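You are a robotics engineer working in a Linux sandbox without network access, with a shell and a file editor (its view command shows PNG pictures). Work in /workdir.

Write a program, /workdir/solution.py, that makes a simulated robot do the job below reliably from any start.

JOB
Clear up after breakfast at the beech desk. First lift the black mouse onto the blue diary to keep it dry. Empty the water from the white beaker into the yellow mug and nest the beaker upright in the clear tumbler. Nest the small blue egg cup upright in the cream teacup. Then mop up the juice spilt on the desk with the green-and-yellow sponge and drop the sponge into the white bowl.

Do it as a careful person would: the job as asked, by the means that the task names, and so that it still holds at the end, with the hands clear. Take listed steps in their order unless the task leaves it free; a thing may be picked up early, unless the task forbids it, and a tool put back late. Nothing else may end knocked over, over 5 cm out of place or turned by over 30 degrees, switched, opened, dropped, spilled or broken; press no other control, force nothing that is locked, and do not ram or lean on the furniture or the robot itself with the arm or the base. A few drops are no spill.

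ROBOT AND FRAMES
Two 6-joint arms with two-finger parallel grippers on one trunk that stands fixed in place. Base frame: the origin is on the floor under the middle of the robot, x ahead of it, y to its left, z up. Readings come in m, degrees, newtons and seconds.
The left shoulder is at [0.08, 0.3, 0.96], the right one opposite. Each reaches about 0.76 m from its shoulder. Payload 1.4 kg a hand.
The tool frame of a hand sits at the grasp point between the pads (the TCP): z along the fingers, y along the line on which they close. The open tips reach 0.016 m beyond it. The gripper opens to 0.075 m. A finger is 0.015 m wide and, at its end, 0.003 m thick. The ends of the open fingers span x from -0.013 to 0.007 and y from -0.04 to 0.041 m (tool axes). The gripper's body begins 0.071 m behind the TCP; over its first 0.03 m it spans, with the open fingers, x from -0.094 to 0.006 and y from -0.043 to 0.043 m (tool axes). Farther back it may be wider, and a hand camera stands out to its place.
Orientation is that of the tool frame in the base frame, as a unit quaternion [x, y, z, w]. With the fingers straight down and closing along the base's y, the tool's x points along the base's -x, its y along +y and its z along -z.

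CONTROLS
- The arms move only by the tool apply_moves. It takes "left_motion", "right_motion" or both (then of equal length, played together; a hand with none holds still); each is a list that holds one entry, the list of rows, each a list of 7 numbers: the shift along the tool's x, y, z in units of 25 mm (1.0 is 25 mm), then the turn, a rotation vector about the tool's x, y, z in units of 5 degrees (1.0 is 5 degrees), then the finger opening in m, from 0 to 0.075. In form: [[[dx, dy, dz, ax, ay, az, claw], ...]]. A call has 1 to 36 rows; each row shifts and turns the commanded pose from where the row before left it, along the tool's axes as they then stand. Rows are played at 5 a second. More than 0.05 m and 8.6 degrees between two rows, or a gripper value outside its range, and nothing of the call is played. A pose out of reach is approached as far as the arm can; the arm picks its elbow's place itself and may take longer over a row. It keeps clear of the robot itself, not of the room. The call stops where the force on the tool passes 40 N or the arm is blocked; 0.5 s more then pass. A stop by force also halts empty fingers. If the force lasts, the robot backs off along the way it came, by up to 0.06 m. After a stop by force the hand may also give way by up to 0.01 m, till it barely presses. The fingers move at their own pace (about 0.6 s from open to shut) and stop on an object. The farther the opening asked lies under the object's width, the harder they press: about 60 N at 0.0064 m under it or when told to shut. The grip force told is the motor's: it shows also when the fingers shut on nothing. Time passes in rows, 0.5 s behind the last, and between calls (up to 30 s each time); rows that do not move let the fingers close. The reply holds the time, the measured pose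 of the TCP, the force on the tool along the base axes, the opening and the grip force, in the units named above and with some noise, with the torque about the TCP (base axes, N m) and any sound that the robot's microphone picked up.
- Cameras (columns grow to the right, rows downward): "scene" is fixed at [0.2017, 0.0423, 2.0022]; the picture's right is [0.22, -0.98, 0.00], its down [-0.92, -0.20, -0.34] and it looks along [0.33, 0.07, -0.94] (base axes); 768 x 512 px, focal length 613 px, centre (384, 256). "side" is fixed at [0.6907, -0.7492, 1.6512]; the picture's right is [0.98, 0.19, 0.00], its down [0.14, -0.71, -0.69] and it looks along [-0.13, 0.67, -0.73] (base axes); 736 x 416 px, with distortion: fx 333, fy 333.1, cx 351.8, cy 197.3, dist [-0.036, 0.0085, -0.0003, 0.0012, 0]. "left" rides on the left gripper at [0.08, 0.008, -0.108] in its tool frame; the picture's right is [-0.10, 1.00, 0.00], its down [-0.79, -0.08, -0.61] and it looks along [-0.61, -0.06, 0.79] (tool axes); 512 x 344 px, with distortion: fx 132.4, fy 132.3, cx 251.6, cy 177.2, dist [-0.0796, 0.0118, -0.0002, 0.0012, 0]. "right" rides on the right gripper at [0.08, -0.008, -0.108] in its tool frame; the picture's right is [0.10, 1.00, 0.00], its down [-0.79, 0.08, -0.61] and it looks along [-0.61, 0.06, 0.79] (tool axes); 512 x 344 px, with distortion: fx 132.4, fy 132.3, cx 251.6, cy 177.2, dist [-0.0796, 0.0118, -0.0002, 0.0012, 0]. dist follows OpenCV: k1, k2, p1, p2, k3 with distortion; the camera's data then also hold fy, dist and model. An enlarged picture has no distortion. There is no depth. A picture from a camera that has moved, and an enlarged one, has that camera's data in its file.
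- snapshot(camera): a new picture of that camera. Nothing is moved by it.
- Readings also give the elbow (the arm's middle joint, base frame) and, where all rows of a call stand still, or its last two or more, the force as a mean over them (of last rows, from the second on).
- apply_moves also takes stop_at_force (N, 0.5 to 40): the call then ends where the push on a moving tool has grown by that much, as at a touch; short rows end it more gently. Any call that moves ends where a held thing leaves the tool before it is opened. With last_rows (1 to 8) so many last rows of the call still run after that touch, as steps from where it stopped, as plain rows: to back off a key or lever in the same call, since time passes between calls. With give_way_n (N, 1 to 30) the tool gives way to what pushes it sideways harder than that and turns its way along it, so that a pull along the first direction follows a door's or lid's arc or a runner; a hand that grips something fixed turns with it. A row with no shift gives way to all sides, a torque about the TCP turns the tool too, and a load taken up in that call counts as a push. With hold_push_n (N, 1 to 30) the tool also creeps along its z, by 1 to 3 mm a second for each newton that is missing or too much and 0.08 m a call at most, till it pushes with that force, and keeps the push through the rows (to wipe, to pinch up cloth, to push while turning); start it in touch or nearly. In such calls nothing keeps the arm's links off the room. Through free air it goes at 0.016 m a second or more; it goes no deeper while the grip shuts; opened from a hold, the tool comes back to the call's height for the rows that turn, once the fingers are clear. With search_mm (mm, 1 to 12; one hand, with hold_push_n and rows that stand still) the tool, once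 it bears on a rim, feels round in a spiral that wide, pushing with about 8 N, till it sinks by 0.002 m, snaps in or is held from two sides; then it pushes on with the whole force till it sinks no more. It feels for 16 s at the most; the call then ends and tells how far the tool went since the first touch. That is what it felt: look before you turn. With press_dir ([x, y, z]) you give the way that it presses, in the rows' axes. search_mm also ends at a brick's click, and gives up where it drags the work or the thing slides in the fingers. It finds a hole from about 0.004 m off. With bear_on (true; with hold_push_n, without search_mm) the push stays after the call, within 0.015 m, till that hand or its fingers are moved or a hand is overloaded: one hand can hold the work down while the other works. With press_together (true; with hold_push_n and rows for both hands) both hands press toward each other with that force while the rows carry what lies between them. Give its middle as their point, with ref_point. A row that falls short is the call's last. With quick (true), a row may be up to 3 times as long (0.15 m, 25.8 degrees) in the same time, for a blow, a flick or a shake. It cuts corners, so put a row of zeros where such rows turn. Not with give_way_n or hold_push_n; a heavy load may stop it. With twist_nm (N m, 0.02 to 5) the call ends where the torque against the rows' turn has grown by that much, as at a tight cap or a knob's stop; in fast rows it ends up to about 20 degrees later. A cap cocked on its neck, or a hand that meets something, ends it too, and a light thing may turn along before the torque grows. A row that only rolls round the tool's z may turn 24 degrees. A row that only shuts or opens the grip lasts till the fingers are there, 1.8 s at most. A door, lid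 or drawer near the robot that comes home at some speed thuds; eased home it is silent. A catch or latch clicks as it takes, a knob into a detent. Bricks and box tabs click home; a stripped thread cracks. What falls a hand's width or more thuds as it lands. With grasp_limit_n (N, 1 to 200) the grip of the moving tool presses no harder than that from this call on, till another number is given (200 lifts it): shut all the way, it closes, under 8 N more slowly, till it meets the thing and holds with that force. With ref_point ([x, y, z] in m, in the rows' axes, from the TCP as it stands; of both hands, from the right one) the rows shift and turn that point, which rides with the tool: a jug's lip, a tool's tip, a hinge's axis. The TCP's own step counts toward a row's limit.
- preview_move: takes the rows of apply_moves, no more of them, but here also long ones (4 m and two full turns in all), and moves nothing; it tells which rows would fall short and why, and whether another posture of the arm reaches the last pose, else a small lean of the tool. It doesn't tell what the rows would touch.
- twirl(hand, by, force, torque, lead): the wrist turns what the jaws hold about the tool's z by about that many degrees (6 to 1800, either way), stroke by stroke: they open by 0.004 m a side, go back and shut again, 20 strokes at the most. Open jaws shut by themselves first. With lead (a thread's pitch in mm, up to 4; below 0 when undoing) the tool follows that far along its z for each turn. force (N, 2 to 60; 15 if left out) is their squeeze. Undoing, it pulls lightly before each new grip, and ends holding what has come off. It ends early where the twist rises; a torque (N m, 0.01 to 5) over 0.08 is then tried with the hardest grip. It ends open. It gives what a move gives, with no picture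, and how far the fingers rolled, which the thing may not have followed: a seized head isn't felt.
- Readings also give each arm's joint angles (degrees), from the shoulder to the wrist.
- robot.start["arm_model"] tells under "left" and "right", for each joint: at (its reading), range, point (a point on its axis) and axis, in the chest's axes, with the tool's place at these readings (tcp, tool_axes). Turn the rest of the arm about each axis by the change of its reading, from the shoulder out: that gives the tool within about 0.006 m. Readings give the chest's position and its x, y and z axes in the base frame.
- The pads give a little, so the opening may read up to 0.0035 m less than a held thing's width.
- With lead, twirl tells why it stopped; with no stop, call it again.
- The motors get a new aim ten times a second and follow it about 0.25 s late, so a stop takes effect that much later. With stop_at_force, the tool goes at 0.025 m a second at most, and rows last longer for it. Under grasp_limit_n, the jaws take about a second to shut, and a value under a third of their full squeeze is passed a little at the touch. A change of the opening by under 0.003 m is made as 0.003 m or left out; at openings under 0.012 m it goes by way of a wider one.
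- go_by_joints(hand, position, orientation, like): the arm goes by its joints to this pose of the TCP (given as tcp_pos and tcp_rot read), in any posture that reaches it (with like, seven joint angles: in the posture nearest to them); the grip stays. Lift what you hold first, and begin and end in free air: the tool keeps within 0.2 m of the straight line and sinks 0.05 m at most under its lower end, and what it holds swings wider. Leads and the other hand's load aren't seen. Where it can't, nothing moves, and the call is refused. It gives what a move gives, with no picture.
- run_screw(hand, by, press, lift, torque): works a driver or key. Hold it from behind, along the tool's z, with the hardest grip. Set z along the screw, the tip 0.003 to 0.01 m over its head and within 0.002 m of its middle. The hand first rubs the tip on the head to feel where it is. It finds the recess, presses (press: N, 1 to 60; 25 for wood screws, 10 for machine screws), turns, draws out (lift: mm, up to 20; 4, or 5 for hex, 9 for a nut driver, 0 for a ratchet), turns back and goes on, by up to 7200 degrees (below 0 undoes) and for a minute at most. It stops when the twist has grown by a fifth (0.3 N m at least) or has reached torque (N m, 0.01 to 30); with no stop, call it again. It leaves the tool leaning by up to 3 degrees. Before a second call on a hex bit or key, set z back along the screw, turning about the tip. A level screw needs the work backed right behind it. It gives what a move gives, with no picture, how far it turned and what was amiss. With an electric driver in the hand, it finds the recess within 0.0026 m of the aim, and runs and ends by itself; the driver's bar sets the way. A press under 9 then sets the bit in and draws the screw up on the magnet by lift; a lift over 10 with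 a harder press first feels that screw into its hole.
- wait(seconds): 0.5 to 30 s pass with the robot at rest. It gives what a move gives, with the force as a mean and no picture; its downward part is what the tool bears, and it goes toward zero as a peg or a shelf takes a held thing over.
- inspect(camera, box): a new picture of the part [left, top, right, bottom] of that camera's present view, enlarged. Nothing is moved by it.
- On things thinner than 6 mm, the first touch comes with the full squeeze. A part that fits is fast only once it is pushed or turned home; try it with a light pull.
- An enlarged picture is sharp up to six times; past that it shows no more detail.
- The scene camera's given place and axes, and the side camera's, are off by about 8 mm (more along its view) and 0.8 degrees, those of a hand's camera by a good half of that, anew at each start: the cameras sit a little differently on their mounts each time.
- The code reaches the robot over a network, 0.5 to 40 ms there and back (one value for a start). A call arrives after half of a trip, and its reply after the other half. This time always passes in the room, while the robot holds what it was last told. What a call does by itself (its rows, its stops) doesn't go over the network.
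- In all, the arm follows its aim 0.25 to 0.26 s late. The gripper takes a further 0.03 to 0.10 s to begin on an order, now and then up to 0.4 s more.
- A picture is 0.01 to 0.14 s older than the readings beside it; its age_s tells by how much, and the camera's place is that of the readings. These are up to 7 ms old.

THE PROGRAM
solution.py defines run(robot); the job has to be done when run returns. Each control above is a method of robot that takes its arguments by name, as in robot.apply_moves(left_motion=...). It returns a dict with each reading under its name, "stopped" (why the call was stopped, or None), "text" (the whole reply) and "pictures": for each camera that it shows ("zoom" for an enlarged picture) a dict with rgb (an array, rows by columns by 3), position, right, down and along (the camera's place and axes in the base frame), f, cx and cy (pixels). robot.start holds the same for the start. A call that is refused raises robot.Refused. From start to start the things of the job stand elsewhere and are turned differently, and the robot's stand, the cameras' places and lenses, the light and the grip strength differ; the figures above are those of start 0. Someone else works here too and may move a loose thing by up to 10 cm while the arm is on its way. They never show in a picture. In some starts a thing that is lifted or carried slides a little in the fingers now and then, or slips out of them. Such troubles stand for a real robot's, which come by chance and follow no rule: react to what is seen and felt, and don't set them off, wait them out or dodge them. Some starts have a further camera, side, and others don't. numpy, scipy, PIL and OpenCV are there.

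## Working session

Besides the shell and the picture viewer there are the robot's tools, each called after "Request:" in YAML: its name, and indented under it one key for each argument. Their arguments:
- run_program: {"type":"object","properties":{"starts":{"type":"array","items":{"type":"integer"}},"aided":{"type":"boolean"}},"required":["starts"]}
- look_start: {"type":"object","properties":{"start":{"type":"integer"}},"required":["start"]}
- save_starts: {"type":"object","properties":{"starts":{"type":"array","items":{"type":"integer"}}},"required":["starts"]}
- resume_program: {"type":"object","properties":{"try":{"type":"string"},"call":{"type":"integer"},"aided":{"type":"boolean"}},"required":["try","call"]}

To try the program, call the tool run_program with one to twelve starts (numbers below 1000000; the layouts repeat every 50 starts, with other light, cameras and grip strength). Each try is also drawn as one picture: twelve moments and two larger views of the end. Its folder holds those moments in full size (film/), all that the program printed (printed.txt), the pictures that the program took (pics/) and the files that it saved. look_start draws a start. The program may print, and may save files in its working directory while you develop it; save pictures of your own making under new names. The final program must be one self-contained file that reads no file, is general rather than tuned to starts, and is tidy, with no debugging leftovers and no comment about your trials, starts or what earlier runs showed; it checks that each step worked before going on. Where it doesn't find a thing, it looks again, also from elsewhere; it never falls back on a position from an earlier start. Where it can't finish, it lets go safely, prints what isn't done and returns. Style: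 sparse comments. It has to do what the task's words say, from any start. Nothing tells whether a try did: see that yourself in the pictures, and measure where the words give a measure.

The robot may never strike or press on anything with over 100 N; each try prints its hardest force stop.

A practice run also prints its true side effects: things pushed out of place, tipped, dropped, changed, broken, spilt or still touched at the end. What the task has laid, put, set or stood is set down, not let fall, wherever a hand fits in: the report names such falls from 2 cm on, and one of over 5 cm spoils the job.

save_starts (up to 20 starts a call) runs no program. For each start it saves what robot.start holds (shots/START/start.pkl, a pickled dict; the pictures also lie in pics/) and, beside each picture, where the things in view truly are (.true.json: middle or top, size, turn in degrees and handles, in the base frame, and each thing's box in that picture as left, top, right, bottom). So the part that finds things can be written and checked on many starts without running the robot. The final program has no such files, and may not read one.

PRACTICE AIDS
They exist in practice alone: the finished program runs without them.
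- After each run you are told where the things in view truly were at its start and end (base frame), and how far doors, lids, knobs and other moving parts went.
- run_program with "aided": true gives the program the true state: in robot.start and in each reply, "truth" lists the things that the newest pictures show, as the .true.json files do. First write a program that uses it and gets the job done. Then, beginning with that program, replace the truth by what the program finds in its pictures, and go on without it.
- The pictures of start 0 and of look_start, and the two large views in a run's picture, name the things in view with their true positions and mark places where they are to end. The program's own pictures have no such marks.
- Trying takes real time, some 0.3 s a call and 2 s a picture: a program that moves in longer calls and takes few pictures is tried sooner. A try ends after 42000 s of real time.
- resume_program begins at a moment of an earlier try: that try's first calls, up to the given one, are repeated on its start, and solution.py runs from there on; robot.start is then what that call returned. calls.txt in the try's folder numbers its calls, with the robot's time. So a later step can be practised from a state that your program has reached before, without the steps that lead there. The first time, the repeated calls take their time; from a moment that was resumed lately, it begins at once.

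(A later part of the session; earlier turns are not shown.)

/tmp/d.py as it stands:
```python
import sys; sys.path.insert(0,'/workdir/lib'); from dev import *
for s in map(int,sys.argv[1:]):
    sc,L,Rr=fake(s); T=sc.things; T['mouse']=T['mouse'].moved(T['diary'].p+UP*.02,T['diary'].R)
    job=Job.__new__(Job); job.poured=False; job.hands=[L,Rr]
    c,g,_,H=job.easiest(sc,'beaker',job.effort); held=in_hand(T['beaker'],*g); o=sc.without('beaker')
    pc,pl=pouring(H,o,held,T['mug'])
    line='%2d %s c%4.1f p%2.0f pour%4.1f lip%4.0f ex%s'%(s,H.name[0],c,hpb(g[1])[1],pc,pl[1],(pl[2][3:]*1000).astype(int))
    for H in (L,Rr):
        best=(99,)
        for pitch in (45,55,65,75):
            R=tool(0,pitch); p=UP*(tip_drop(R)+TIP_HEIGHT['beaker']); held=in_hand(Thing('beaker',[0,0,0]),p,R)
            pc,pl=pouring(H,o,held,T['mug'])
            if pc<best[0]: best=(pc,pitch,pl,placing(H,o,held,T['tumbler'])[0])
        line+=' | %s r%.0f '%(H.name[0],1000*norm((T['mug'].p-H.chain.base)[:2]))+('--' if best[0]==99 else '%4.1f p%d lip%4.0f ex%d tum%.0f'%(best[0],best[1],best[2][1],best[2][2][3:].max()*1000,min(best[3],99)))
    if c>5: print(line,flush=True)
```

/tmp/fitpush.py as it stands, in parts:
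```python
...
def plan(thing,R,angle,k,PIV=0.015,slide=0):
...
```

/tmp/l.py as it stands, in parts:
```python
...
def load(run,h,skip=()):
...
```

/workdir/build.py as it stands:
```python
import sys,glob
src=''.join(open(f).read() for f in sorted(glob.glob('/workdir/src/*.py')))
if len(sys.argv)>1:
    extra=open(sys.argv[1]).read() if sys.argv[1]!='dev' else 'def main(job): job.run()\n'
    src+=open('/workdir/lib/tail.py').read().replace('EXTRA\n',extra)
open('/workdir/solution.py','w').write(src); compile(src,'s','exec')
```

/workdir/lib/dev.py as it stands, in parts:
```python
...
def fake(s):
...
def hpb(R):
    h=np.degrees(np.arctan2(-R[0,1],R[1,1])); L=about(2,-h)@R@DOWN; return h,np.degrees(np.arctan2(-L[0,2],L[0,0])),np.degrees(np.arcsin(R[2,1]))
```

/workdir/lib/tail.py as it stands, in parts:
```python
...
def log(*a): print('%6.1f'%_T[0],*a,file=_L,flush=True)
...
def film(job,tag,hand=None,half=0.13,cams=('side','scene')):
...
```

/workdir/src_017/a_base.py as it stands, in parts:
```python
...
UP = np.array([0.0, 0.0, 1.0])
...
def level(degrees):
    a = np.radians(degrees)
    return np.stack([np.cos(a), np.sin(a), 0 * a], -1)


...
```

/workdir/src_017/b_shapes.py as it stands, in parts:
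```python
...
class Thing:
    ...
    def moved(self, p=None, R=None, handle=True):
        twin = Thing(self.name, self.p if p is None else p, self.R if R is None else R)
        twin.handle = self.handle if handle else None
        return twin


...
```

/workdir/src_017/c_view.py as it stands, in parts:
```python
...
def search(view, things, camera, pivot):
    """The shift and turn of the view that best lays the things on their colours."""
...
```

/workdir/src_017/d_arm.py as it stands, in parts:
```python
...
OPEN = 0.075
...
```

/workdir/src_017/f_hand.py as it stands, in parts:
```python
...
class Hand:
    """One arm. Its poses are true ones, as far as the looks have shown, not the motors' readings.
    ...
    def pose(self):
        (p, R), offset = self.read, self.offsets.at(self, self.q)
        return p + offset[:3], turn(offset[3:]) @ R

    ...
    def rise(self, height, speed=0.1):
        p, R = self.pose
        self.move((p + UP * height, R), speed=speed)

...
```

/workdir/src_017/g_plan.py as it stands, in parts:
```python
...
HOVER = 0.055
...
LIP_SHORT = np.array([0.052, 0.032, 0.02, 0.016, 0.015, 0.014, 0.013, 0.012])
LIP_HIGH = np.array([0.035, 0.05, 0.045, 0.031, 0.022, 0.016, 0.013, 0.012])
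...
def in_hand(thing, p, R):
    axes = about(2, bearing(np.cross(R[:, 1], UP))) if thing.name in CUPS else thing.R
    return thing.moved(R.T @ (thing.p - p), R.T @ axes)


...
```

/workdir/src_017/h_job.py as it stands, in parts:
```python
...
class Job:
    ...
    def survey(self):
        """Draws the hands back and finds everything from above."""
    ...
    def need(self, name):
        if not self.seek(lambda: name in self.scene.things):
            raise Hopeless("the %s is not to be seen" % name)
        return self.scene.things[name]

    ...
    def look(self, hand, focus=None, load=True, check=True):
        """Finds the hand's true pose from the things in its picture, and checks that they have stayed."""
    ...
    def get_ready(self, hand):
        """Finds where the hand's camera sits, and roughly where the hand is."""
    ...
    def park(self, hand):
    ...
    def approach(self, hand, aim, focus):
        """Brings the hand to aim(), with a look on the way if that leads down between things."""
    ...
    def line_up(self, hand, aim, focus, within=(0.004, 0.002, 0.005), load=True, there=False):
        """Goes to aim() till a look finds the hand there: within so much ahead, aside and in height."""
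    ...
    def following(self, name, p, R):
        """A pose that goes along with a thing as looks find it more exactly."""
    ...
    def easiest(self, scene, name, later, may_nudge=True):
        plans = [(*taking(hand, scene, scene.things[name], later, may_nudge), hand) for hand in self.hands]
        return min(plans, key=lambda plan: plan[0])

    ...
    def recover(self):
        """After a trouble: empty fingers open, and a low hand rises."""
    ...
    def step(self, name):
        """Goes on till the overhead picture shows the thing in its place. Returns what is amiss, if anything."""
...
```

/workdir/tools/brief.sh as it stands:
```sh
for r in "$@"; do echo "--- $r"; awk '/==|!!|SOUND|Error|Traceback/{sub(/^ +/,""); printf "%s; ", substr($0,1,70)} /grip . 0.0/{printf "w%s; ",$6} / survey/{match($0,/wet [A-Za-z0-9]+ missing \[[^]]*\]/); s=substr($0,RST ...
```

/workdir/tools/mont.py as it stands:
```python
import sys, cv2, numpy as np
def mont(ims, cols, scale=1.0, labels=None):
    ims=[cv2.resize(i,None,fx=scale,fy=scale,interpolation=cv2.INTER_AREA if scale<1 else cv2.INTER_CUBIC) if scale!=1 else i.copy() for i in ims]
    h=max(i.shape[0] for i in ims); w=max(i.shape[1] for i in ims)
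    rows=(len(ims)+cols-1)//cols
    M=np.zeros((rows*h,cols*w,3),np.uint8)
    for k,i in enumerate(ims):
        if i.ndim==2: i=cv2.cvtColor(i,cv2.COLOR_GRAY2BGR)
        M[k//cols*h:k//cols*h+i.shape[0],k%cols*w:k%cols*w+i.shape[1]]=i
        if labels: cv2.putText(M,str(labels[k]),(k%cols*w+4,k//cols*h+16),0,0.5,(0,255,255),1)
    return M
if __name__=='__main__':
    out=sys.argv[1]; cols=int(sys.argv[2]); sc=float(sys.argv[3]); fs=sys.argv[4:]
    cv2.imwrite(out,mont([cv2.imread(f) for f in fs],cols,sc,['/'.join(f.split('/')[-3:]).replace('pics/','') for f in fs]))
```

View /workdir/view/a.png

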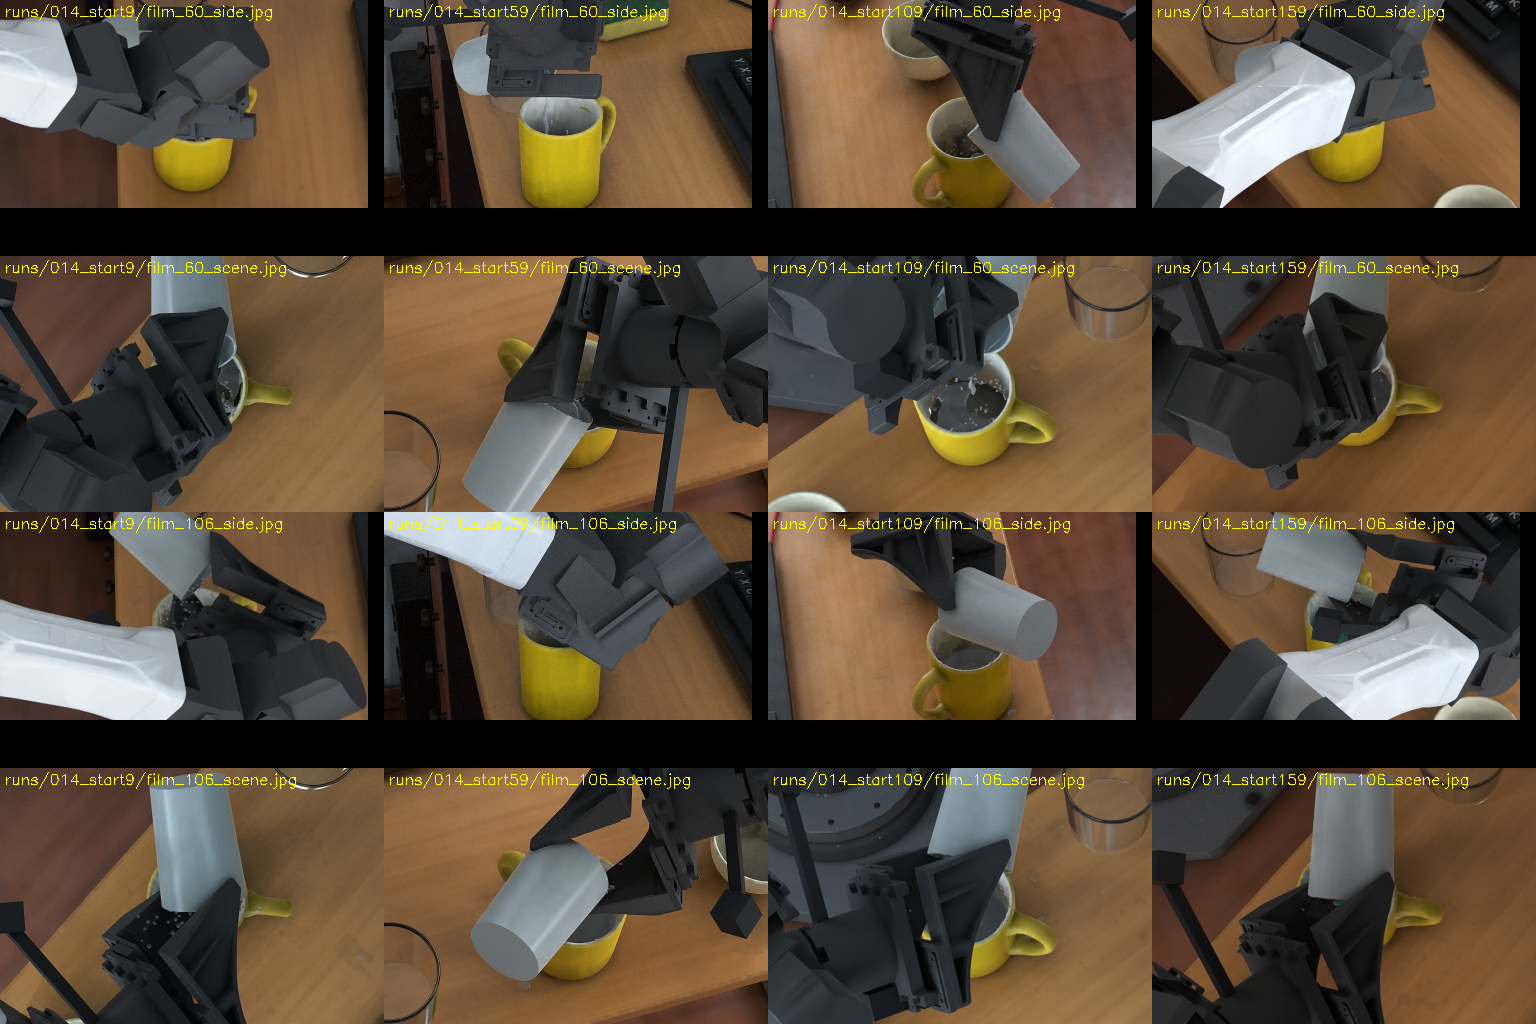

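```bash
cd /workdir && export OMP_NUM_THREADS=1 && cat > tools/plan_pour.py <<'EOF'
import sys; sys.path.insert(0,'/workdir/lib'); from dev import *
import dev,time
for s in map(int,sys.argv[1:]):
    sc,L,Rr=fake(s); T=sc.things; T['mouse']=T['mouse'].moved(T['diary'].p+UP*0.02,T['diary'].R)
    job=Job.__new__(Job); job.poured=False; job.worst_pour=12; job.hands=[L,Rr]; line='%2d'%s
    for lips in ([0],[15],[30],[45],[60],[75]):
        dev.LIPS=np.array(sorted({*lips,*[-l for l in lips]}),float)
        base=np.interp(lips[0],[30,45,60,70,80,90],[1,0,1,3.5,14,35]); job.worst_pour=30
        c,g,nu,H=job.easiest(sc,'beaker',job.effort)
        line+=' | %s'%('%s %4.1f p%2.0f'%(H.name[0],c-base,hpb(g[1])[1]) if c-base<25 else '    -     ')
    print(line,flush=True)
EOF
seq 0 39 | xargs -P 2 -n 5 python3 tools/plan_pour.py | sort -n
```

```text
 0 |     -      |     -      |     -      | l  5.0 p65 | l  5.2 p65 | l  6.1 p60
 1 |     -      |     -      |     -      | l 13.5 p75 | l  5.6 p70 | l  6.1 p60
 2 |     -      |     -      | l  5.9 p65 | l  5.3 p60 | l  5.7 p60 | l  6.5 p60
 3 |     -      |     -      | r 10.7 p75 | r  5.5 p70 | l  5.3 p65 | l  6.2 p60
 4 |     -      |     -      |     -      | r  6.4 p70 | l  6.3 p70 | l  6.3 p60
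 5 |     -      |     -      | l  7.1 p70 | l  4.9 p55 | l  5.2 p65 | l  6.1 p60
 6 |     -      |     -      | l 14.1 p65 | r  7.9 p70 | r  8.0 p70 | l  8.1 p60
 7 |     -      |     -      | l  9.8 p60 | l  5.2 p55 | l  5.6 p55 | l  6.5 p55
 8 |     -      |     -      | l  5.5 p55 | l  5.0 p55 | l  5.4 p55 | l  6.3 p55
 9 |     -      |     -      | r  6.0 p55 | r  6.0 p55 | r  6.4 p55 | r  7.3 p55
10 |     -      |     -      |     -      |     -      |     -      | l 21.0 p70
11 |     -      |     -      | l  6.0 p70 | l  5.2 p55 | l  5.6 p55 | l  6.5 p55
12 |     -      |     -      | r  8.2 p65 | l  6.1 p60 | l  6.8 p60 | l  6.3 p55
13 |     -      |     -      |     -      | l 12.2 p75 | l  5.7 p70 | l  6.1 p60
14 |     -      |     -      | l  5.2 p60 | l  4.9 p55 | l  5.3 p55 | l  6.2 p55
15 |     -      |     -      |     -      |     -      | l  7.1 p70 | l  6.9 p70
16 |     -      |     -      | r  9.1 p60 | l  5.9 p70 | l  5.2 p65 | l  6.1 p60
17 |     -      |     -      |     -      |     -      |     -      | l 10.5 p75
18 |     -      |     -      |     -      |     -      | l  5.5 p70 | l  6.1 p60
19 |     -      | l  5.9 p65 | l  5.2 p60 | l  5.8 p65 | l  6.4 p60 | l  6.4 p60
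20 |     -      |     -      | l  5.2 p55 | l  4.9 p55 | l  5.3 p55 | l  6.2 p55
21 |     -      |     -      | l 15.1 p65 | l  5.0 p55 | l  5.4 p55 | l  6.3 p55
22 |     -      |     -      | r 11.7 p70 | l  7.1 p60 | l  7.5 p60 | l  8.3 p60
23 |     -      |     -      |     -      |     -      | l  6.2 p75 | l  6.3 p70
24 |     -      |     -      |     -      |     -      | l  6.4 p75 | l  6.1 p70
25 |     -      |     -      |     -      | l  9.4 p75 | l  5.3 p65 | l  6.1 p60
26 |     -      |     -      |     -      | l  8.9 p70 | l  5.4 p65 | l  6.2 p55
27 |     -      | l  6.1 p65 | l  4.8 p55 | l  4.9 p55 | l  5.3 p55 | l  6.2 p55
28 |     -      |     -      | l  4.9 p60 | l  5.0 p55 | l  5.3 p65 | l  6.2 p60
29 |     -      |     -      | l  5.0 p55 | l  5.0 p55 | l  5.4 p55 | l  6.3 p55
30 |     -      |     -      | l  5.5 p70 | r  5.1 p65 | r  5.3 p65 | r  6.2 p70
31 |     -      |     -      |     -      |     -      | l 10.1 p75 | l  8.5 p70
32 |     -      |     -      | l 11.7 p75 | l  4.9 p60 | l  5.2 p65 | l  6.1 p60
33 |     -      |     -      | l  6.2 p60 | l  5.1 p55 | l  5.3 p55 | l  6.2 p55
34 |     -      |     -      |     -      | l  9.0 p70 | l  6.0 p65 | l  7.0 p65
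35 |     -      |     -      | l  5.8 p55 | l  5.0 p50 | l  5.6 p55 | l  6.5 p55
36 |     -      |     -      | r 11.6 p75 | l  5.5 p60 | l  5.9 p60 | l  6.4 p60
37 |     -      |     -      | l 15.7 p60 | l 12.4 p55 | r  9.2 p75 | r  9.6 p75
38 |     -      |     -      | l  7.5 p65 | l  4.9 p55 | l  5.3 p55 | l  6.2 p55
39 |     -      |     -      |     -      |     -      | r 13.0 p65 | r  7.8 p60
```

```bash
cd /workdir && cat > exp/pour_t.py <<'EOF'
class Done(Exception): pass
def main(job):
    global LIP_SHORT,LIP_HIGH
    VARIANT
    mv=Hand.move
    def move(h,*poses,**k):
        if k.get('speed')==0.075 and len(poses)==6: k['speed']=speed
        mv(h,*poses,**k)
    Hand.move=move
    job.survey(); m=job.need('mug').p; film(job,'before',m,0.16,('scene',))
    po=Job.pour
    def pour(j,hand,plan):
        log('pour plan',plan); print('toward %.0f lip %.0f pitch %.0f'%(plan[0],plan[1],hpb(hand.pose[1])[1]),hand.name)
        po(j,hand,plan); j.park(hand); film(job,'after',m,0.16,('scene',)); film(job,'fill',m+UP*0.05,0.06,('scene',)); raise Done
    Job.pour=pour
    try: job.step('beaker')
    except Done: pass
EOF
sed 's/VARIANT/speed=0.035/' exp/pour_t.py > exp/e8.py; python3 build.py exp/e8.py
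```

```text
(no output)
```

Request:
run_program:
  starts: [7,10,17,39,1,31]
  aided: true

```text
start 7: the program ran to its end; ended at 79 s after 46 calls; force stops 0; side effects: tape water cup is still touched; picture: runs/018_start7/film.png
truly, at the start (base frame, m): computer mouse middle [0.64, -0.26, 0.81], turned -90.0 degrees; diary middle [0.525, -0.387, 0.8], turned 2.0 degrees; tape water cup middle [0.652, 0.035, 0.835], turned 92.0 degrees; mug middle [0.541, 0.036, 0.837], turned -122.0 degrees; tumbler middle [0.552, 0.242, 0.836], turned 113.0 degrees; egg cup middle [0.646, -0.177, 0.821], turned -142.0 degrees; teacup middle [0.501, -0.145, 0.821], turned -81.0 degrees; sponge middle [0.658, 0.264, 0.806]; cereal bowl middle [0.591, 0.58, 0.824], turned 85.0 degrees; audio lead middle [0.726, -0.301, 0.792]; keyboard key y middle [0.768, 0.216, 0.817], slid to -0.0 (shut 0.0, open 0.002); keyboard space key middle [0.743, 0.132, 0.818], slid to -0.0 (shut 0.0, open 0.002); keyboard key x middle [0.768, 0.196, 0.817], slid to -0.0 (shut 0.0, open 0.002); keyboard minus key middle [0.751, -0.133, 0.82], slid to -0.0 (shut 0.0, open 0.002); keyboard key c middle [0.768, 0.177, 0.818], slid to -0.0 (shut 0.0, open 0.002); keyboard key v middle [0.768, 0.157, 0.818], slid to -0.0 (shut 0.0, open 0.002)
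truly, at the end (base frame, m): computer mouse middle [0.64, -0.26, 0.81], turned -90.0 degrees; diary middle [0.525, -0.387, 0.8], turned 2.0 degrees; tape water cup middle [0.342, 0.327, 0.935], turned 128.0 degrees; mug middle [0.541, 0.036, 0.837], turned -122.0 degrees; tumbler middle [0.552, 0.242, 0.836], turned 113.0 degrees; egg cup middle [0.646, -0.177, 0.821], turned -142.0 degrees; teacup middle [0.501, -0.145, 0.821], turned -81.0 degrees; sponge middle [0.658, 0.264, 0.806]; cereal bowl middle [0.591, 0.58, 0.824], turned 85.0 degrees; audio lead middle [0.726, -0.301, 0.792]
truly, parts that move: keyboard key y slides from 0 (shut) to 2 (open) mm: -0 at the start, -0 to -0 on the way, -0 at the end; keyboard space key slides from 0 (shut) to 2 (open) mm: -0 at the start, -0 to -0 on the way, -0 at the end; keyboard key x slides from 0 (shut) to 2 (open) mm: -0 at the start, -0 to -0 on the way, -0 at the end; keyboard minus key slides from 0 (shut) to 2 (open) mm: -0 at the start, -0 to -0 on the way, -0 at the end; keyboard key c slides from 0 (shut) to 2 (open) mm: -0 at the start, -0 to -0 on the way, -0 at the end; keyboard key v slides from 0 (shut) to 2 (open) mm: -0 at the start, -0 to -0 on the way, -0 at the end; keyboard plus key slides from 0 (shut) to 2 (open) mm: -0 at the start, -0 to -0 on the way, -0 at the end; keyboard right key slides from 0 (shut) to 2 (open) mm: -0 at the start, -0 to -0 on the way, -0 at the end
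toward 250 lip -45 pitch 52 left
sim 79 real 871

start 10: the program ran to its end; ended at 140 s after 99 calls; force stops 0; side effects: tape water cup is still touched; picture: runs/018_start10/film.png
truly, at the start (base frame, m): computer mouse middle [0.691, -0.345, 0.81], turned 30.0 degrees; diary middle [0.575, -0.487, 0.8], turned 2.0 degrees; tape water cup middle [0.705, 0.05, 0.835], turned -30.0 degrees; mug middle [0.652, -0.075, 0.837], turned 100.0 degrees; tumbler middle [0.602, 0.077, 0.836], turned -87.0 degrees; egg cup middle [0.555, -0.353, 0.821], turned 141.0 degrees; teacup middle [0.59, -0.212, 0.821], turned -90.0 degrees; sponge middle [0.733, 0.309, 0.806]; cereal bowl middle [0.571, 0.45, 0.824], turned 176.0 degrees; audio lead middle [0.776, -0.401, 0.792]; keyboard minus key middle [0.801, -0.233, 0.82], slid to -0.0 (shut 0.0, open 0.002); keyboard plus key middle [0.801, -0.193, 0.82], slid to -0.0 (shut 0.0, open 0.002); keyboard right key middle [0.829, -0.233, 0.82], slid to -0.0 (shut 0.0, open 0.002)
truly, at the end (base frame, m): computer mouse middle [0.691, -0.345, 0.81], turned 30.0 degrees; diary middle [0.575, -0.487, 0.8], turned 2.0 degrees; tape water cup middle [0.413, 0.321, 0.925], turned 5.0 degrees; mug middle [0.652, -0.075, 0.837], turned 100.0 degrees; tumbler middle [0.603, 0.077, 0.836], turned -86.0 degrees; egg cup middle [0.555, -0.353, 0.821], turned 141.0 degrees; teacup middle [0.59, -0.212, 0.821], turned -90.0 degrees; sponge middle [0.733, 0.309, 0.806]; cereal bowl middle [0.571, 0.45, 0.824], turned 176.0 degrees
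truly, parts that move: keyboard minus key slides from 0 (shut) to 2 (open) mm: -0 at the start, -0 to -0 on the way, -0 at the end; keyboard plus key slides from 0 (shut) to 2 (open) mm: -0 at the start, -0 to -0 on the way, -0 at the end; keyboard right key slides from 0 (shut) to 2 (open) mm: -0 at the start, -0 to -0 on the way, -0 at the end; keyboard key y slides from 0 (shut) to 2 (open) mm: -0 at the start, -0 to -0 on the way, -0 at the end; keyboard key x slides from 0 (shut) to 2 (open) mm: -0 at the start, -0 to -0 on the way, -0 at the end; keyboard key a slides from 0 (shut) to 2 (open) mm: -0 at the start, -0 to -0 on the way, -0 at the end; keyboard key c slides from 0 (shut) to 2 (open) mm: -0 at the start, -0 to -0 on the way, -0 at the end; keyboard space key slides from 0 (shut) to 2 (open) mm: -0 at the start, -0 to -0 on the way, -0 at the end
toward 240 lip -68 pitch 67 left
sim 140 real 1209

start 17: the program ran to its end; ended at 84 s after 50 calls; force stops 0; side effects: tape water cup is still touched; picture: runs/018_start17/film.png
truly, at the start (base frame, m): computer mouse middle [0.682, -0.261, 0.81], turned 119.0 degrees; diary middle [0.575, -0.387, 0.8], turned 2.0 degrees; tape water cup middle [0.666, 0.18, 0.835], turned 132.0 degrees; mug middle [0.689, -0.06, 0.837], turned -86.0 degrees; tumbler middle [0.55, 0.235, 0.836], turned -137.0 degrees; egg cup middle [0.548, -0.235, 0.821], turned -18.0 degrees; teacup middle [0.564, -0.087, 0.821], turned -100.0 degrees; sponge middle [0.727, 0.329, 0.806]; cereal bowl middle [0.6, 0.647, 0.824], turned 84.0 degrees; audio lead middle [0.776, -0.301, 0.792]; keyboard space key middle [0.793, 0.132, 0.818], slid to -0.0 (shut 0.0, open 0.002); keyboard key y middle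 [0.818, 0.216, 0.817], slid to -0.0 (shut 0.0, open 0.002); keyboard key x middle [0.818, 0.196, 0.817], slid to -0.0 (shut 0.0, open 0.002); keyboard minus key middle [0.801, -0.133, 0.82], slid to -0.0 (shut 0.0, open 0.002); keyboard key c middle [0.818, 0.177, 0.818], slid to -0.0 (shut 0.0, open 0.002); keyboard key v middle [0.818, 0.157, 0.818], slid to -0.0 (shut 0.0, open 0.002)
truly, at the end (base frame, m): computer mouse middle [0.682, -0.261, 0.81], turned 119.0 degrees; diary middle [0.575, -0.387, 0.8], turned 2.0 degrees; tape water cup middle [0.39, 0.331, 0.932], turned 89.0 degrees; mug middle [0.689, -0.06, 0.837], turned -86.0 degrees; tumbler middle [0.55, 0.235, 0.836], turned -137.0 degrees; egg cup middle [0.548, -0.235, 0.821], turned -18.0 degrees; teacup middle [0.564, -0.087, 0.821], turned -100.0 degrees; sponge middle [0.727, 0.329, 0.806]; cereal bowl middle [0.6, 0.647, 0.824], turned 84.0 degrees
truly, parts that move: keyboard space key slides from 0 (shut) to 2 (open) mm: -0 at the start, -0 to -0 on the way, -0 at the end; keyboard key y slides from 0 (shut) to 2 (open) mm: -0 at the start, -0 to -0 on the way, -0 at the end; keyboard key x slides from 0 (shut) to 2 (open) mm: -0 at the start, -0 to -0 on the way, -0 at the end; keyboard minus key slides from 0 (shut) to 2 (open) mm: -0 at the start, -0 to -0 on the way, -0 at the end; keyboard key c slides from 0 (shut) to 2 (open) mm: -0 at the start, -0 to -0 on the way, -0 at the end; keyboard key v slides from 0 (shut) to 2 (open) mm: -0 at the start, -0 to -0 on the way, -0 at the end; keyboard key a slides from 0 (shut) to 2 (open) mm: -0 at the start, -0 to -0 on the way, -0 at the end; keyboard key s slides from 0 (shut) to 2 (open) mm: -0 at the start, -0 to -0 on the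 way, -0 at the end
toward 60 lip 68 pitch 75 left
sim 84 real 889

start 39: the program ran to its end; ended at 138 s after 96 calls; force stops 0; side effects: tape water cup is still touched; picture: runs/018_start39/film.png
truly, at the start (base frame, m): computer mouse middle [0.686, -0.256, 0.81], turned 1.0 degrees; diary middle [0.575, -0.487, 0.8], turned 2.0 degrees; tape water cup middle [0.645, 0.054, 0.835], turned -89.0 degrees; mug middle [0.695, -0.079, 0.837], turned 88.0 degrees; tumbler middle [0.544, 0.045, 0.836], turned -94.0 degrees; egg cup middle [0.585, -0.363, 0.821], turned -76.0 degrees; teacup middle [0.558, -0.137, 0.821], turned -89.0 degrees; sponge middle [0.726, 0.257, 0.806]; cereal bowl middle [0.572, 0.528, 0.824], turned -96.0 degrees; audio lead middle [0.776, -0.401, 0.792]; keyboard minus key middle [0.801, -0.233, 0.82], slid to -0.0 (shut 0.0, open 0.002); keyboard plus key middle [0.801, -0.193, 0.82], slid to -0.0 (shut 0.0, open 0.002); keyboard right key middle [0.829, -0.233, 0.82], slid to -0.0 (shut 0.0, open 0.002); keyboard left key middle [0.829, -0.193, 0.82], slid to -0.0 (shut 0.0, open 0.002)
truly, at the end (base frame, m): computer mouse middle [0.686, -0.256, 0.81], turned 1.0 degrees; diary middle [0.575, -0.487, 0.8], turned 2.0 degrees; tape water cup middle [0.378, -0.308, 0.928], turned -87.0 degrees; mug middle [0.695, -0.079, 0.837], turned 88.0 degrees; tumbler middle [0.544, 0.045, 0.836], turned -94.0 degrees; egg cup middle [0.585, -0.363, 0.821], turned -76.0 degrees; teacup middle [0.558, -0.137, 0.821], turned -89.0 degrees; sponge middle [0.726, 0.257, 0.806]; cereal bowl middle [0.572, 0.528, 0.824], turned -96.0 degrees; audio lead middle [0.776, -0.401, 0.792]
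truly, parts that move: keyboard minus key slides from 0 (shut) to 2 (open) mm: -0 at the start, -0 to -0 on the way, -0 at the end; keyboard plus key slides from 0 (shut) to 2 (open) mm: -0 at the start, -0 to -0 on the way, -0 at the end; keyboard right key slides from 0 (shut) to 2 (open) mm: -0 at the start, -0 to -0 on the way, -0 at the end; keyboard left key slides from 0 (shut) to 2 (open) mm: -0 at the start, -0 to -0 on the way, -0 at the end; keyboard key y slides from 0 (shut) to 2 (open) mm: -0 at the start, -0 to -0 on the way, -0 at the end; keyboard key x slides from 0 (shut) to 2 (open) mm: -0 at the start, -0 to -0 on the way, -0 at the end; keyboard key c slides from 0 (shut) to 2 (open) mm: -0 at the start, -0 to -0 on the way, -0 at the end; keyboard key a slides from 0 (shut) to 2 (open) mm: -0 at the start, -0 to -0 on the way, -0 at the end
toward 100 lip 68 pitch 57 right
toward 100 lip 68 pitch 63 right
sim 137 real 1258

start 1: the program ran to its end; ended at 75 s after 47 calls; force stops 0; side effects: tape water cup is still touched; picture: runs/018_start1/film.png
truly, at the start (base frame, m): computer mouse middle [0.686, -0.252, 0.81], turned -169.0 degrees; diary middle [0.575, -0.387, 0.8], turned 2.0 degrees; tape water cup middle [0.589, 0.162, 0.835], turned 160.0 degrees; mug middle [0.648, 0.048, 0.837], turned 154.0 degrees; tumbler middle [0.588, 0.265, 0.836], turned -3.0 degrees; egg cup middle [0.597, -0.241, 0.821], turned -22.0 degrees; teacup middle [0.676, -0.103, 0.821], turned -25.0 degrees; sponge middle [0.72, 0.327, 0.806]; cereal bowl middle [0.662, 0.578, 0.824], turned 4.0 degrees; audio lead middle [0.776, -0.301, 0.792]; keyboard space key middle [0.793, 0.132, 0.818], slid to -0.0 (shut 0.0,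 open 0.002); keyboard key y middle [0.818, 0.216, 0.817], slid to -0.0 (shut 0.0, open 0.002); keyboard key x middle [0.818, 0.196, 0.817], slid to -0.0 (shut 0.0, open 0.002); keyboard minus key middle [0.801, -0.133, 0.82], slid to -0.0 (shut 0.0, open 0.002); keyboard key c middle [0.818, 0.177, 0.818], slid to -0.0 (shut 0.0, open 0.002); keyboard key v middle [0.818, 0.157, 0.818], slid to -0.0 (shut 0.0, open 0.002)
truly, at the end (base frame, m): computer mouse middle [0.686, -0.252, 0.81], turned -169.0 degrees; diary middle [0.575, -0.387, 0.8], turned 2.0 degrees; tape water cup middle [0.4, 0.319, 0.933], turned 161.0 degrees; mug middle [0.648, 0.048, 0.837], turned 154.0 degrees; tumbler middle [0.588, 0.265, 0.836], turned -3.0 degrees; egg cup middle [0.597, -0.241, 0.821], turned -22.0 degrees; teacup middle [0.676, -0.103, 0.821], turned -25.0 degrees; sponge middle [0.72, 0.327, 0.806]; cereal bowl middle [0.662, 0.578, 0.824], turned 4.0 degrees
truly, parts that move: keyboard space key slides from 0 (shut) to 2 (open) mm: -0 at the start, -0 to -0 on the way, -0 at the end; keyboard key y slides from 0 (shut) to 2 (open) mm: -0 at the start, -0 to -0 on the way, -0 at the end; keyboard key x slides from 0 (shut) to 2 (open) mm: -0 at the start, -0 to -0 on the way, -0 at the end; keyboard minus key slides from 0 (shut) to 2 (open) mm: -0 at the start, -0 to -0 on the way, -0 at the end; keyboard key c slides from 0 (shut) to 2 (open) mm: -0 at the start, -0 to -0 on the way, -0 at the end; keyboard key v slides from 0 (shut) to 2 (open) mm: -0 at the start, -0 to -0 on the way, -0 at the end; keyboard key a slides from 0 (shut) to 2 (open) mm: -0 at the start, -0 to -0 on the way, -0 at the end; keyboard key s slides from 0 (shut) to 2 (open) mm: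 -0 at the start, -0 to -0 on the way, -0 at the end
toward 60 lip 60 pitch 67 left
sim 75 real 870

start 31: the program ran to its end; ended at 98 s after 59 calls; force stops 0; side effects: tape water cup is still touched; picture: runs/018_start31/film.png
truly, at the start (base frame, m): computer mouse middle [0.684, -0.289, 0.81], turned 76.0 degrees; diary middle [0.575, -0.437, 0.8], turned 2.0 degrees; tape water cup middle [0.683, 0.144, 0.835], turned -6.0 degrees; mug middle [0.676, -0.009, 0.837], turned -106.0 degrees; tumbler middle [0.567, 0.127, 0.836], turned -62.0 degrees; egg cup middle [0.53, -0.278, 0.821], turned -89.0 degrees; teacup middle [0.656, -0.161, 0.821], turned -137.0 degrees; sponge middle [0.698, 0.268, 0.806]; cereal bowl middle [0.587, 0.565, 0.824], turned 173.0 degrees; audio lead middle [0.776, -0.351, 0.792]; keyboard minus key middle [0.801, -0.183, 0.82], slid to -0.0 (shut 0.0, open 0.002); keyboard plus key middle [0.801, -0.143, 0.82], slid to -0.0 (shut 0.0, open 0.002); keyboard key y middle [0.818, 0.166, 0.817], slid to -0.0 (shut 0.0, open 0.002); keyboard right key middle [0.829, -0.183, 0.82], slid to -0.0 (shut 0.0, open 0.002)
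truly, at the end (base frame, m): computer mouse middle [0.684, -0.289, 0.81], turned 76.0 degrees; diary middle [0.575, -0.437, 0.8], turned 2.0 degrees; tape water cup middle [0.388, 0.321, 0.938], turned 57.0 degrees; mug middle [0.676, -0.009, 0.837], turned -106.0 degrees; tumbler middle [0.567, 0.127, 0.836], turned -62.0 degrees; egg cup middle [0.53, -0.278, 0.821], turned -89.0 degrees; teacup middle [0.656, -0.161, 0.821], turned -137.0 degrees; sponge middle [0.698, 0.268, 0.806]; cereal bowl middle [0.587, 0.565, 0.824], turned 173.0 degrees
truly, parts that move: keyboard minus key slides from 0 (shut) to 2 (open) mm: -0 at the start, -0 to -0 on the way, -0 at the end; keyboard plus key slides from 0 (shut) to 2 (open) mm: -0 at the start, -0 to -0 on the way, -0 at the end; keyboard key y slides from 0 (shut) to 2 (open) mm: -0 at the start, -0 to -0 on the way, -0 at the end; keyboard right key slides from 0 (shut) to 2 (open) mm: -0 at the start, -0 to -0 on the way, -0 at the end; keyboard key x slides from 0 (shut) to 2 (open) mm: -0 at the start, -0 to -0 on the way, -0 at the end; keyboard key c slides from 0 (shut) to 2 (open) mm: -0 at the start, -0 to -0 on the way, -0 at the end; keyboard space key slides from 0 (shut) to 2 (open) mm: -0 at the start, -0 to -0 on the way, -0 at the end; keyboard key a slides from 0 (shut) to 2 (open) mm: -0 at the start, -0 to -0 on the way, -0 at the end
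toward 250 lip -60 pitch 74 left
sim 98 real 1012
```

```bash
cd /workdir && sh tools/brief.sh runs/018_start{10,39,31}; echo; python3 tools/mont.py view/a.png 3 0.7 runs/018_start{7,10,17,39,1,31}/film_after_scene.jpg; grep -h -B6 -A3 "!!" runs/018_start39/log.txt | cut -c1-200
```

```text
--- runs/018_start10
[s001 wet 883]
23.1 grasp left beaker; 32.1 !! Trouble the beaker is not where it was; [s008 wet 883]
38.3 grasp left beaker; 53.0 !! Trouble the beaker is not where it was; [s015 wet 883]
59.2 grasp left beaker; 72.3 !! Trouble the beaker is not where it was; [s021 wet 883]
78.5 grasp left beaker; w61.6; 99.3 pour left ; --- runs/018_start39
[s001 wet None]
24.9 grasp right beaker; w63.1; 40.5 pour right ; 44.0 !! Trouble the right hand was stopped: stopped in row 6 (right ha; [s010 wet 505]
50.0 grasp right beaker; w63.4; 65.6 !! Trouble the right hand was stopped: stopped in row 5 (right ha; 74.8 !! Trouble the beaker has slipped out; [s014 wet 505 missing ['beaker']]
[s015 wet 505]
79.3 grasp right beaker; w63.4; 97.1 pour right ; --- runs/018_start31
[s001 wet 877]
25.8 grasp left beaker; 35.9 !! Trouble the sponge is not where it was; [s008 wet 877]
42.6 grasp left beaker; w62.8; 59.9 pour left ; 
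  36.4 look008 r d[ 1.2 -0.8  2.2] r[ 0.3 -0.2 -0.2] f[-0.1  0.4] bea:0.86/64 mug:0.85/48 spo:0.34/24 bow:0.26/48
  38.8   grip r 0.0 -> 63.1 F 28.6
  40.5   move r 1 [633.4  36.  905.5] [30.4 60.3  0.4] err [ -7.8  -1.7 -21. ] 3.2 F [-4.3 -2.7 -4.4]
  40.5 look009 r d[ 0.6 -1.2 -2.8] r[-0.   0.  -0.2] held[-7.4 -0.5 84.1][-0.1 -0.4  0.2] w63.1 bea:0.73/61 bea:0.75/60 mug:0.78/53 spo:0.44/23 bow:0.22/49
  40.5 pour plan (np.float64(100.0), np.float64(67.5), array([0., 0., 0., 0., 0., 0., 0., 0.]))
  40.5 == pour right 
  44.0 !! Trouble the right hand was stopped: stopped in row 6 (right hand): the held thing left the tool; the commanded pose is now the measured one
  44.0   move r 2 [ 657.4 -202.7 1010. ] [32.5 59.9  0.2] err [-43.7 227.9 -50.8] 2.3 F [-1.5 -1.4  0. ]
  46.2   grip r 75.0 -> 75.0 F 0.1
  50.0   move r 3 [ 300. -300.  960.] [-0. 15.  0.] err [-0.8 -0.6 -0.6] 0.3 F [2.7 1.3 0.5]
--
  58.1 look011 r d[-1.6  0.5  1.5] r[-0.  -0.5  0.5] f[-2.6 -0.9] bea:0.88/81 mug:0.88/35 spo:0.63/30 bow:0.70/38 tum:0.89/64
  59.6   move r 1 [614.8  38.6 904.6] [24.3 60.   0. ] err [ 0.5 -1.5  1.5] 0.2 F [4.5 3.9 1.5]
  59.6 look012 r d[-1.1  1.8 -0.7] r[-0.   0.2  0.3] f[-1.6 -2.1] bea:0.80/80 mug:0.75/54 spo:0.55/29 bow:0.78/39
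  61.4   move r 1 [613.3  36.5 872.6] [24.3 60.   0. ] err [-1.4 -0.4  0.4] 0.3 F [-1.1 -0.2  1.9]
  61.4 look013 r d[-1.3  0.1  0.1] r[ 0.   0.1 -0.5] f[-1.   0.2] bea:0.87/62 mug:0.88/54 spo:0.58/28 bow:0.60/39
  63.8   grip r 0.0 -> 63.4 F 28.1
  65.6 !! Trouble the right hand was stopped: stopped in row 5 (right hand): the held thing left the tool; the commanded pose is now the measured one
  65.6   move r 1 [610.2  37.2 902.4] [23.7 59.8  0. ] err [-4.  -0.5 -6.8] 0.9 F [ 0.4 -0.2 -2.6]
  74.8 !! Trouble the beaker has slipped out
  74.8   move r 3 [ 350. -320.  970.] [-0.  58.9 -0.1] err [ 2.5 -0.5 -2. ] 0.5 F [-0.4  1.3  1.4]
  74.8 survey014 [] wet 505 missing ['beaker'] dia(569,-501,4) bow(566,516) tea(552,-137) mug(688,-109) tum(538,33) egg(579,-376) mou(681,-268,91) spo(720,245,87)
  77.0   grip r 75.0 -> 74.8 F 0.1
```

View /workdir/view/a.png

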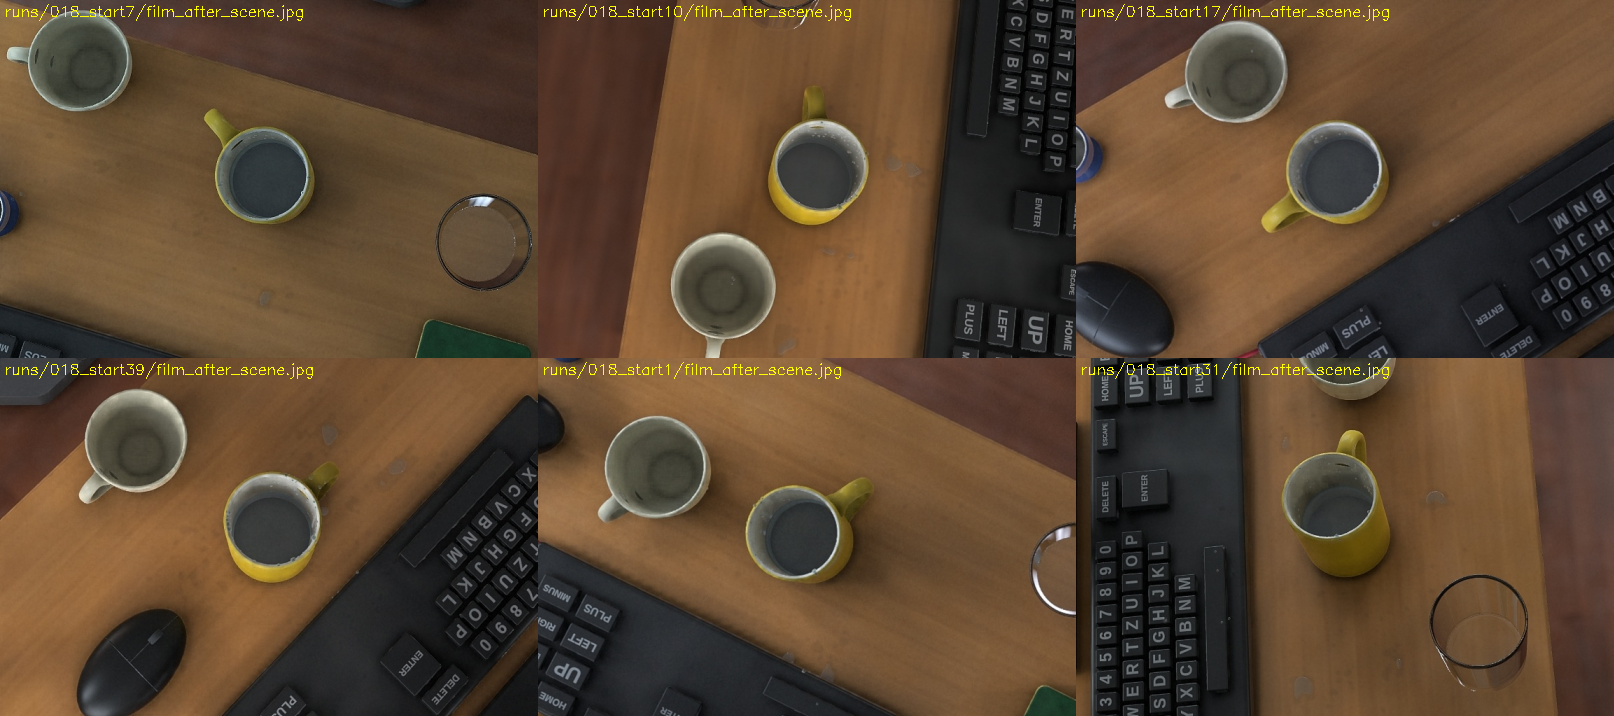

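```bash
cd /workdir && cat > tools/holds.py <<'EOF'
import re,sys,numpy as np
for run in sys.argv[1:]:
    cur=None; out=[]
    for l in open(run+'/log.txt'):
        m=re.search(r'== grasp \w+ (\w+)',l)
        if m: cur=[m[1][:3],[],'']; out.append(cur)
        m=re.search(r'held\[([^]]*)\]\[([^]]*)\] w([\d.]+)',l)
        if m and cur: cur[1].append(np.array((m[1]+' '+m[2]+' '+m[3]).replace('-',' -').split(),float))
        if 'left the tool' in l and cur: cur[2]='SLIP'
    s=''
    for n,H,f in out:
        if not H and not f: continue
        H=np.array(H).reshape(-1,7); d=np.abs(np.diff(H[:,:3],axis=0)).max(initial=0); r=np.abs(H[1:,3:6]).max(initial=0)
        s+=' %s'%n+('(%.0fmm %.0fdeg)'%(d,r) if d>2.5 or r>2.5 else '')+f
    print(run[5:],s)
EOF
python3 tools/holds.py runs/01[1-8]_start*; python3 - <<'EOF'
import pickle,numpy as np
np.set_printoptions(precision=3,suppress=True,linewidth=200)
for run,h in (('018_start39','right'),('017_start23','left')):
  mv,st=pickle.load(open(f'/workdir/runs/{run}/moves.pkl','rb'))
  for i,(n,k,r) in enumerate(mv):
    if r.get('stopped'):
        for n,k,r in mv[i-2:i+2]: print(r['time'],{a:(len(b[0]) if 'motion' in a else b) for a,b in k.items()},r[h+'_tcp_pos'],r[h+'_width'],r[h+'_gripper_force'],[l for l in r['text'].split('\n') if 'sound' in l or 'thud' in l])
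        print()
EOF
```

```text
011_start12  mou bea egg spo(4mm 4deg)
011_start3  mou bea egg spo
011_start5  mou bea egg spo
011_start9  mou bea(4mm 0deg) egg spo
012_start12 
013_start12 
013_start5 
014_start109  bea
014_start159  bea
014_start59  bea
014_start9  bea
015_start1  mou(6mm 8deg) bea egg spo(3mm 4deg)
015_start10  egg mou bea egg spo(2mm 4deg)
015_start17  mou bea egg spo
015_start2  egg egg egg egg egg egg egg egg egg egg egg egg egg egg egg egg egg egg egg egg egg egg egg egg egg egg egg egg egg egg egg egg egg egg egg bea egg spo(13mm 11deg)
015_start23  egg bea egg
015_start37  mou bea egg spo
015_start4  mou bea(4mm 4deg) eggSLIP egg(5mm 4deg) spo
015_start7  mou(6mm 10deg) bea(2mm 3deg) egg spo
016_start1  mou(7mm 7deg)
016_start10  mou(6mm 6deg)
016_start11  mou
016_start2 
016_start23  egg mou(4mm 1deg)
016_start37  mou
016_start39  mou(8mm 13deg)
016_start9  mou(5mm 8deg)
017_start1  mou(5mm 9deg) bea egg spo spo
017_start10  mou(3mm 1deg) beaSLIP bea egg spo(1mm 4deg)
017_start17  mou bea egg spo
017_start2  egg mou(7mm 8deg) bea egg spo(14mm 11deg)
017_start23  egg mou(11mm 4deg) beaSLIP bea egg spo(3mm 4deg)
017_start39  mou bea egg spo
017_start4  mou bea(4mm 2deg) egg spo
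017_start7  mou(9mm 12deg) bea egg spo
018_start1  bea
018_start10  bea(10mm 1deg)
018_start17  bea
018_start31  bea(6mm 5deg)
018_start39  beaSLIP beaSLIP bea(4mm 3deg)
018_start7  bea(3mm 1deg)
38.8 {'right_motion': 2, 'grasp_limit_n': 30} [0.6387, 0.0501, 0.8803] 0.0631 28.6 []
40.5 {'right_motion': 6} [0.6311, 0.0485, 0.8891] 0.0631 28.5 []
44.0 {'right_motion': 23} [0.6182, 0.0403, 0.9664] 0.0154 0.1 []
44.9 {'right_motion': 2} [0.6182, 0.0403, 0.9665] 0.0 43.1 []

62.5 {'right_motion': 2} [0.619, 0.0506, 0.8785] 0.075 0.0 []
63.8 {'right_motion': 2, 'grasp_limit_n': 30} [0.619, 0.0504, 0.8786] 0.0634 28.1 []
65.6 {'right_motion': 5} [0.6149, 0.0499, 0.9017] 0.0499 0.1 []
73.4 {'right_motion': 36} [0.3768, -0.2914, 0.9947] 0.0 32.7 []

137.4 {'left_motion': 2, 'grasp_limit_n': 30} [0.6004, 0.1475, 0.8667] 0.0627 27.8 []
139.1 {'left_motion': 6} [0.5974, 0.1491, 0.8845] 0.0627 27.7 []
142.3 {'left_motion': 22} [0.6012, 0.1463, 0.9385] 0.0106 0.0 []
143.2 {'left_motion': 2} [0.6012, 0.1463, 0.9384] 0.0 24.2 []
```

```bash
cd /workdir && cat > exp/e9.py <<'EOF'
def main(job):
    job.survey(); hand=None; res=[]
    for n in range(12):
        deep,force=n%2,(30,30,55,55)[n%4]
        try:
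            if hand is None:
                job.survey(); job.need('beaker')
                for h in job.hands:
                    if h.mount is None: job.get_ready(h); job.park(h)
                cost,grip,_,hand=job.easiest(job.scene,'beaker',job.effort); p,R=grip
                aim=job.following('beaker',p,R); hand.opening=OPEN; job.approach(hand,lambda:aim(HOVER),'beaker'); job.line_up(hand,lambda:aim(0.032),'beaker')
            rel=p-job.scene.things['beaker'].p if n==0 or fresh else rel
            fresh=False; fw=level(hpb(R)[0])
            job.line_up(hand,lambda:(job.scene.things['beaker'].p+rel+fw*0.007*deep,R),'beaker',(0.004,0.003,0.004))
            hand.grip(0,grasp_limit_n=force); home=hand.pose; b=job.scene.things.pop('beaker')
            hand.held,hand.held_width=in_hand(b,*hand.pose),hand.width; log('cycle',n,deep,force,-(hand.held.R.T@hand.held.p)*1000)
            res.append('%s%d'%('SD'[deep],force))
            hand.rise(0.03,0.06); hand.move((home[0]+UP*0.1,R),speed=0.09); job.look(hand,check=False)
            hand.move((home[0]+UP*0.02,R),speed=0.09); hand.move((home[0]-UP*0.003,R),speed=0.05,pressing=True)
            job.scene.things['beaker']=b; hand.held=None; hand.grip(OPEN); hand.move(home,speed=0.05); job.doubts=['beaker']*2; job.look(hand,'beaker',check=False)
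        except Trouble as t:
            res.append('SLIP' if 'left the tool' in str(t) else '(%s)'%str(t)[:25])
            if hand and 'left the tool' in str(t): hand.held=None
            job.recover(); hand=None; fresh=True
    print(' '.join(res))
EOF
python3 build.py exp/e9.py
```

```text
(no output)
```

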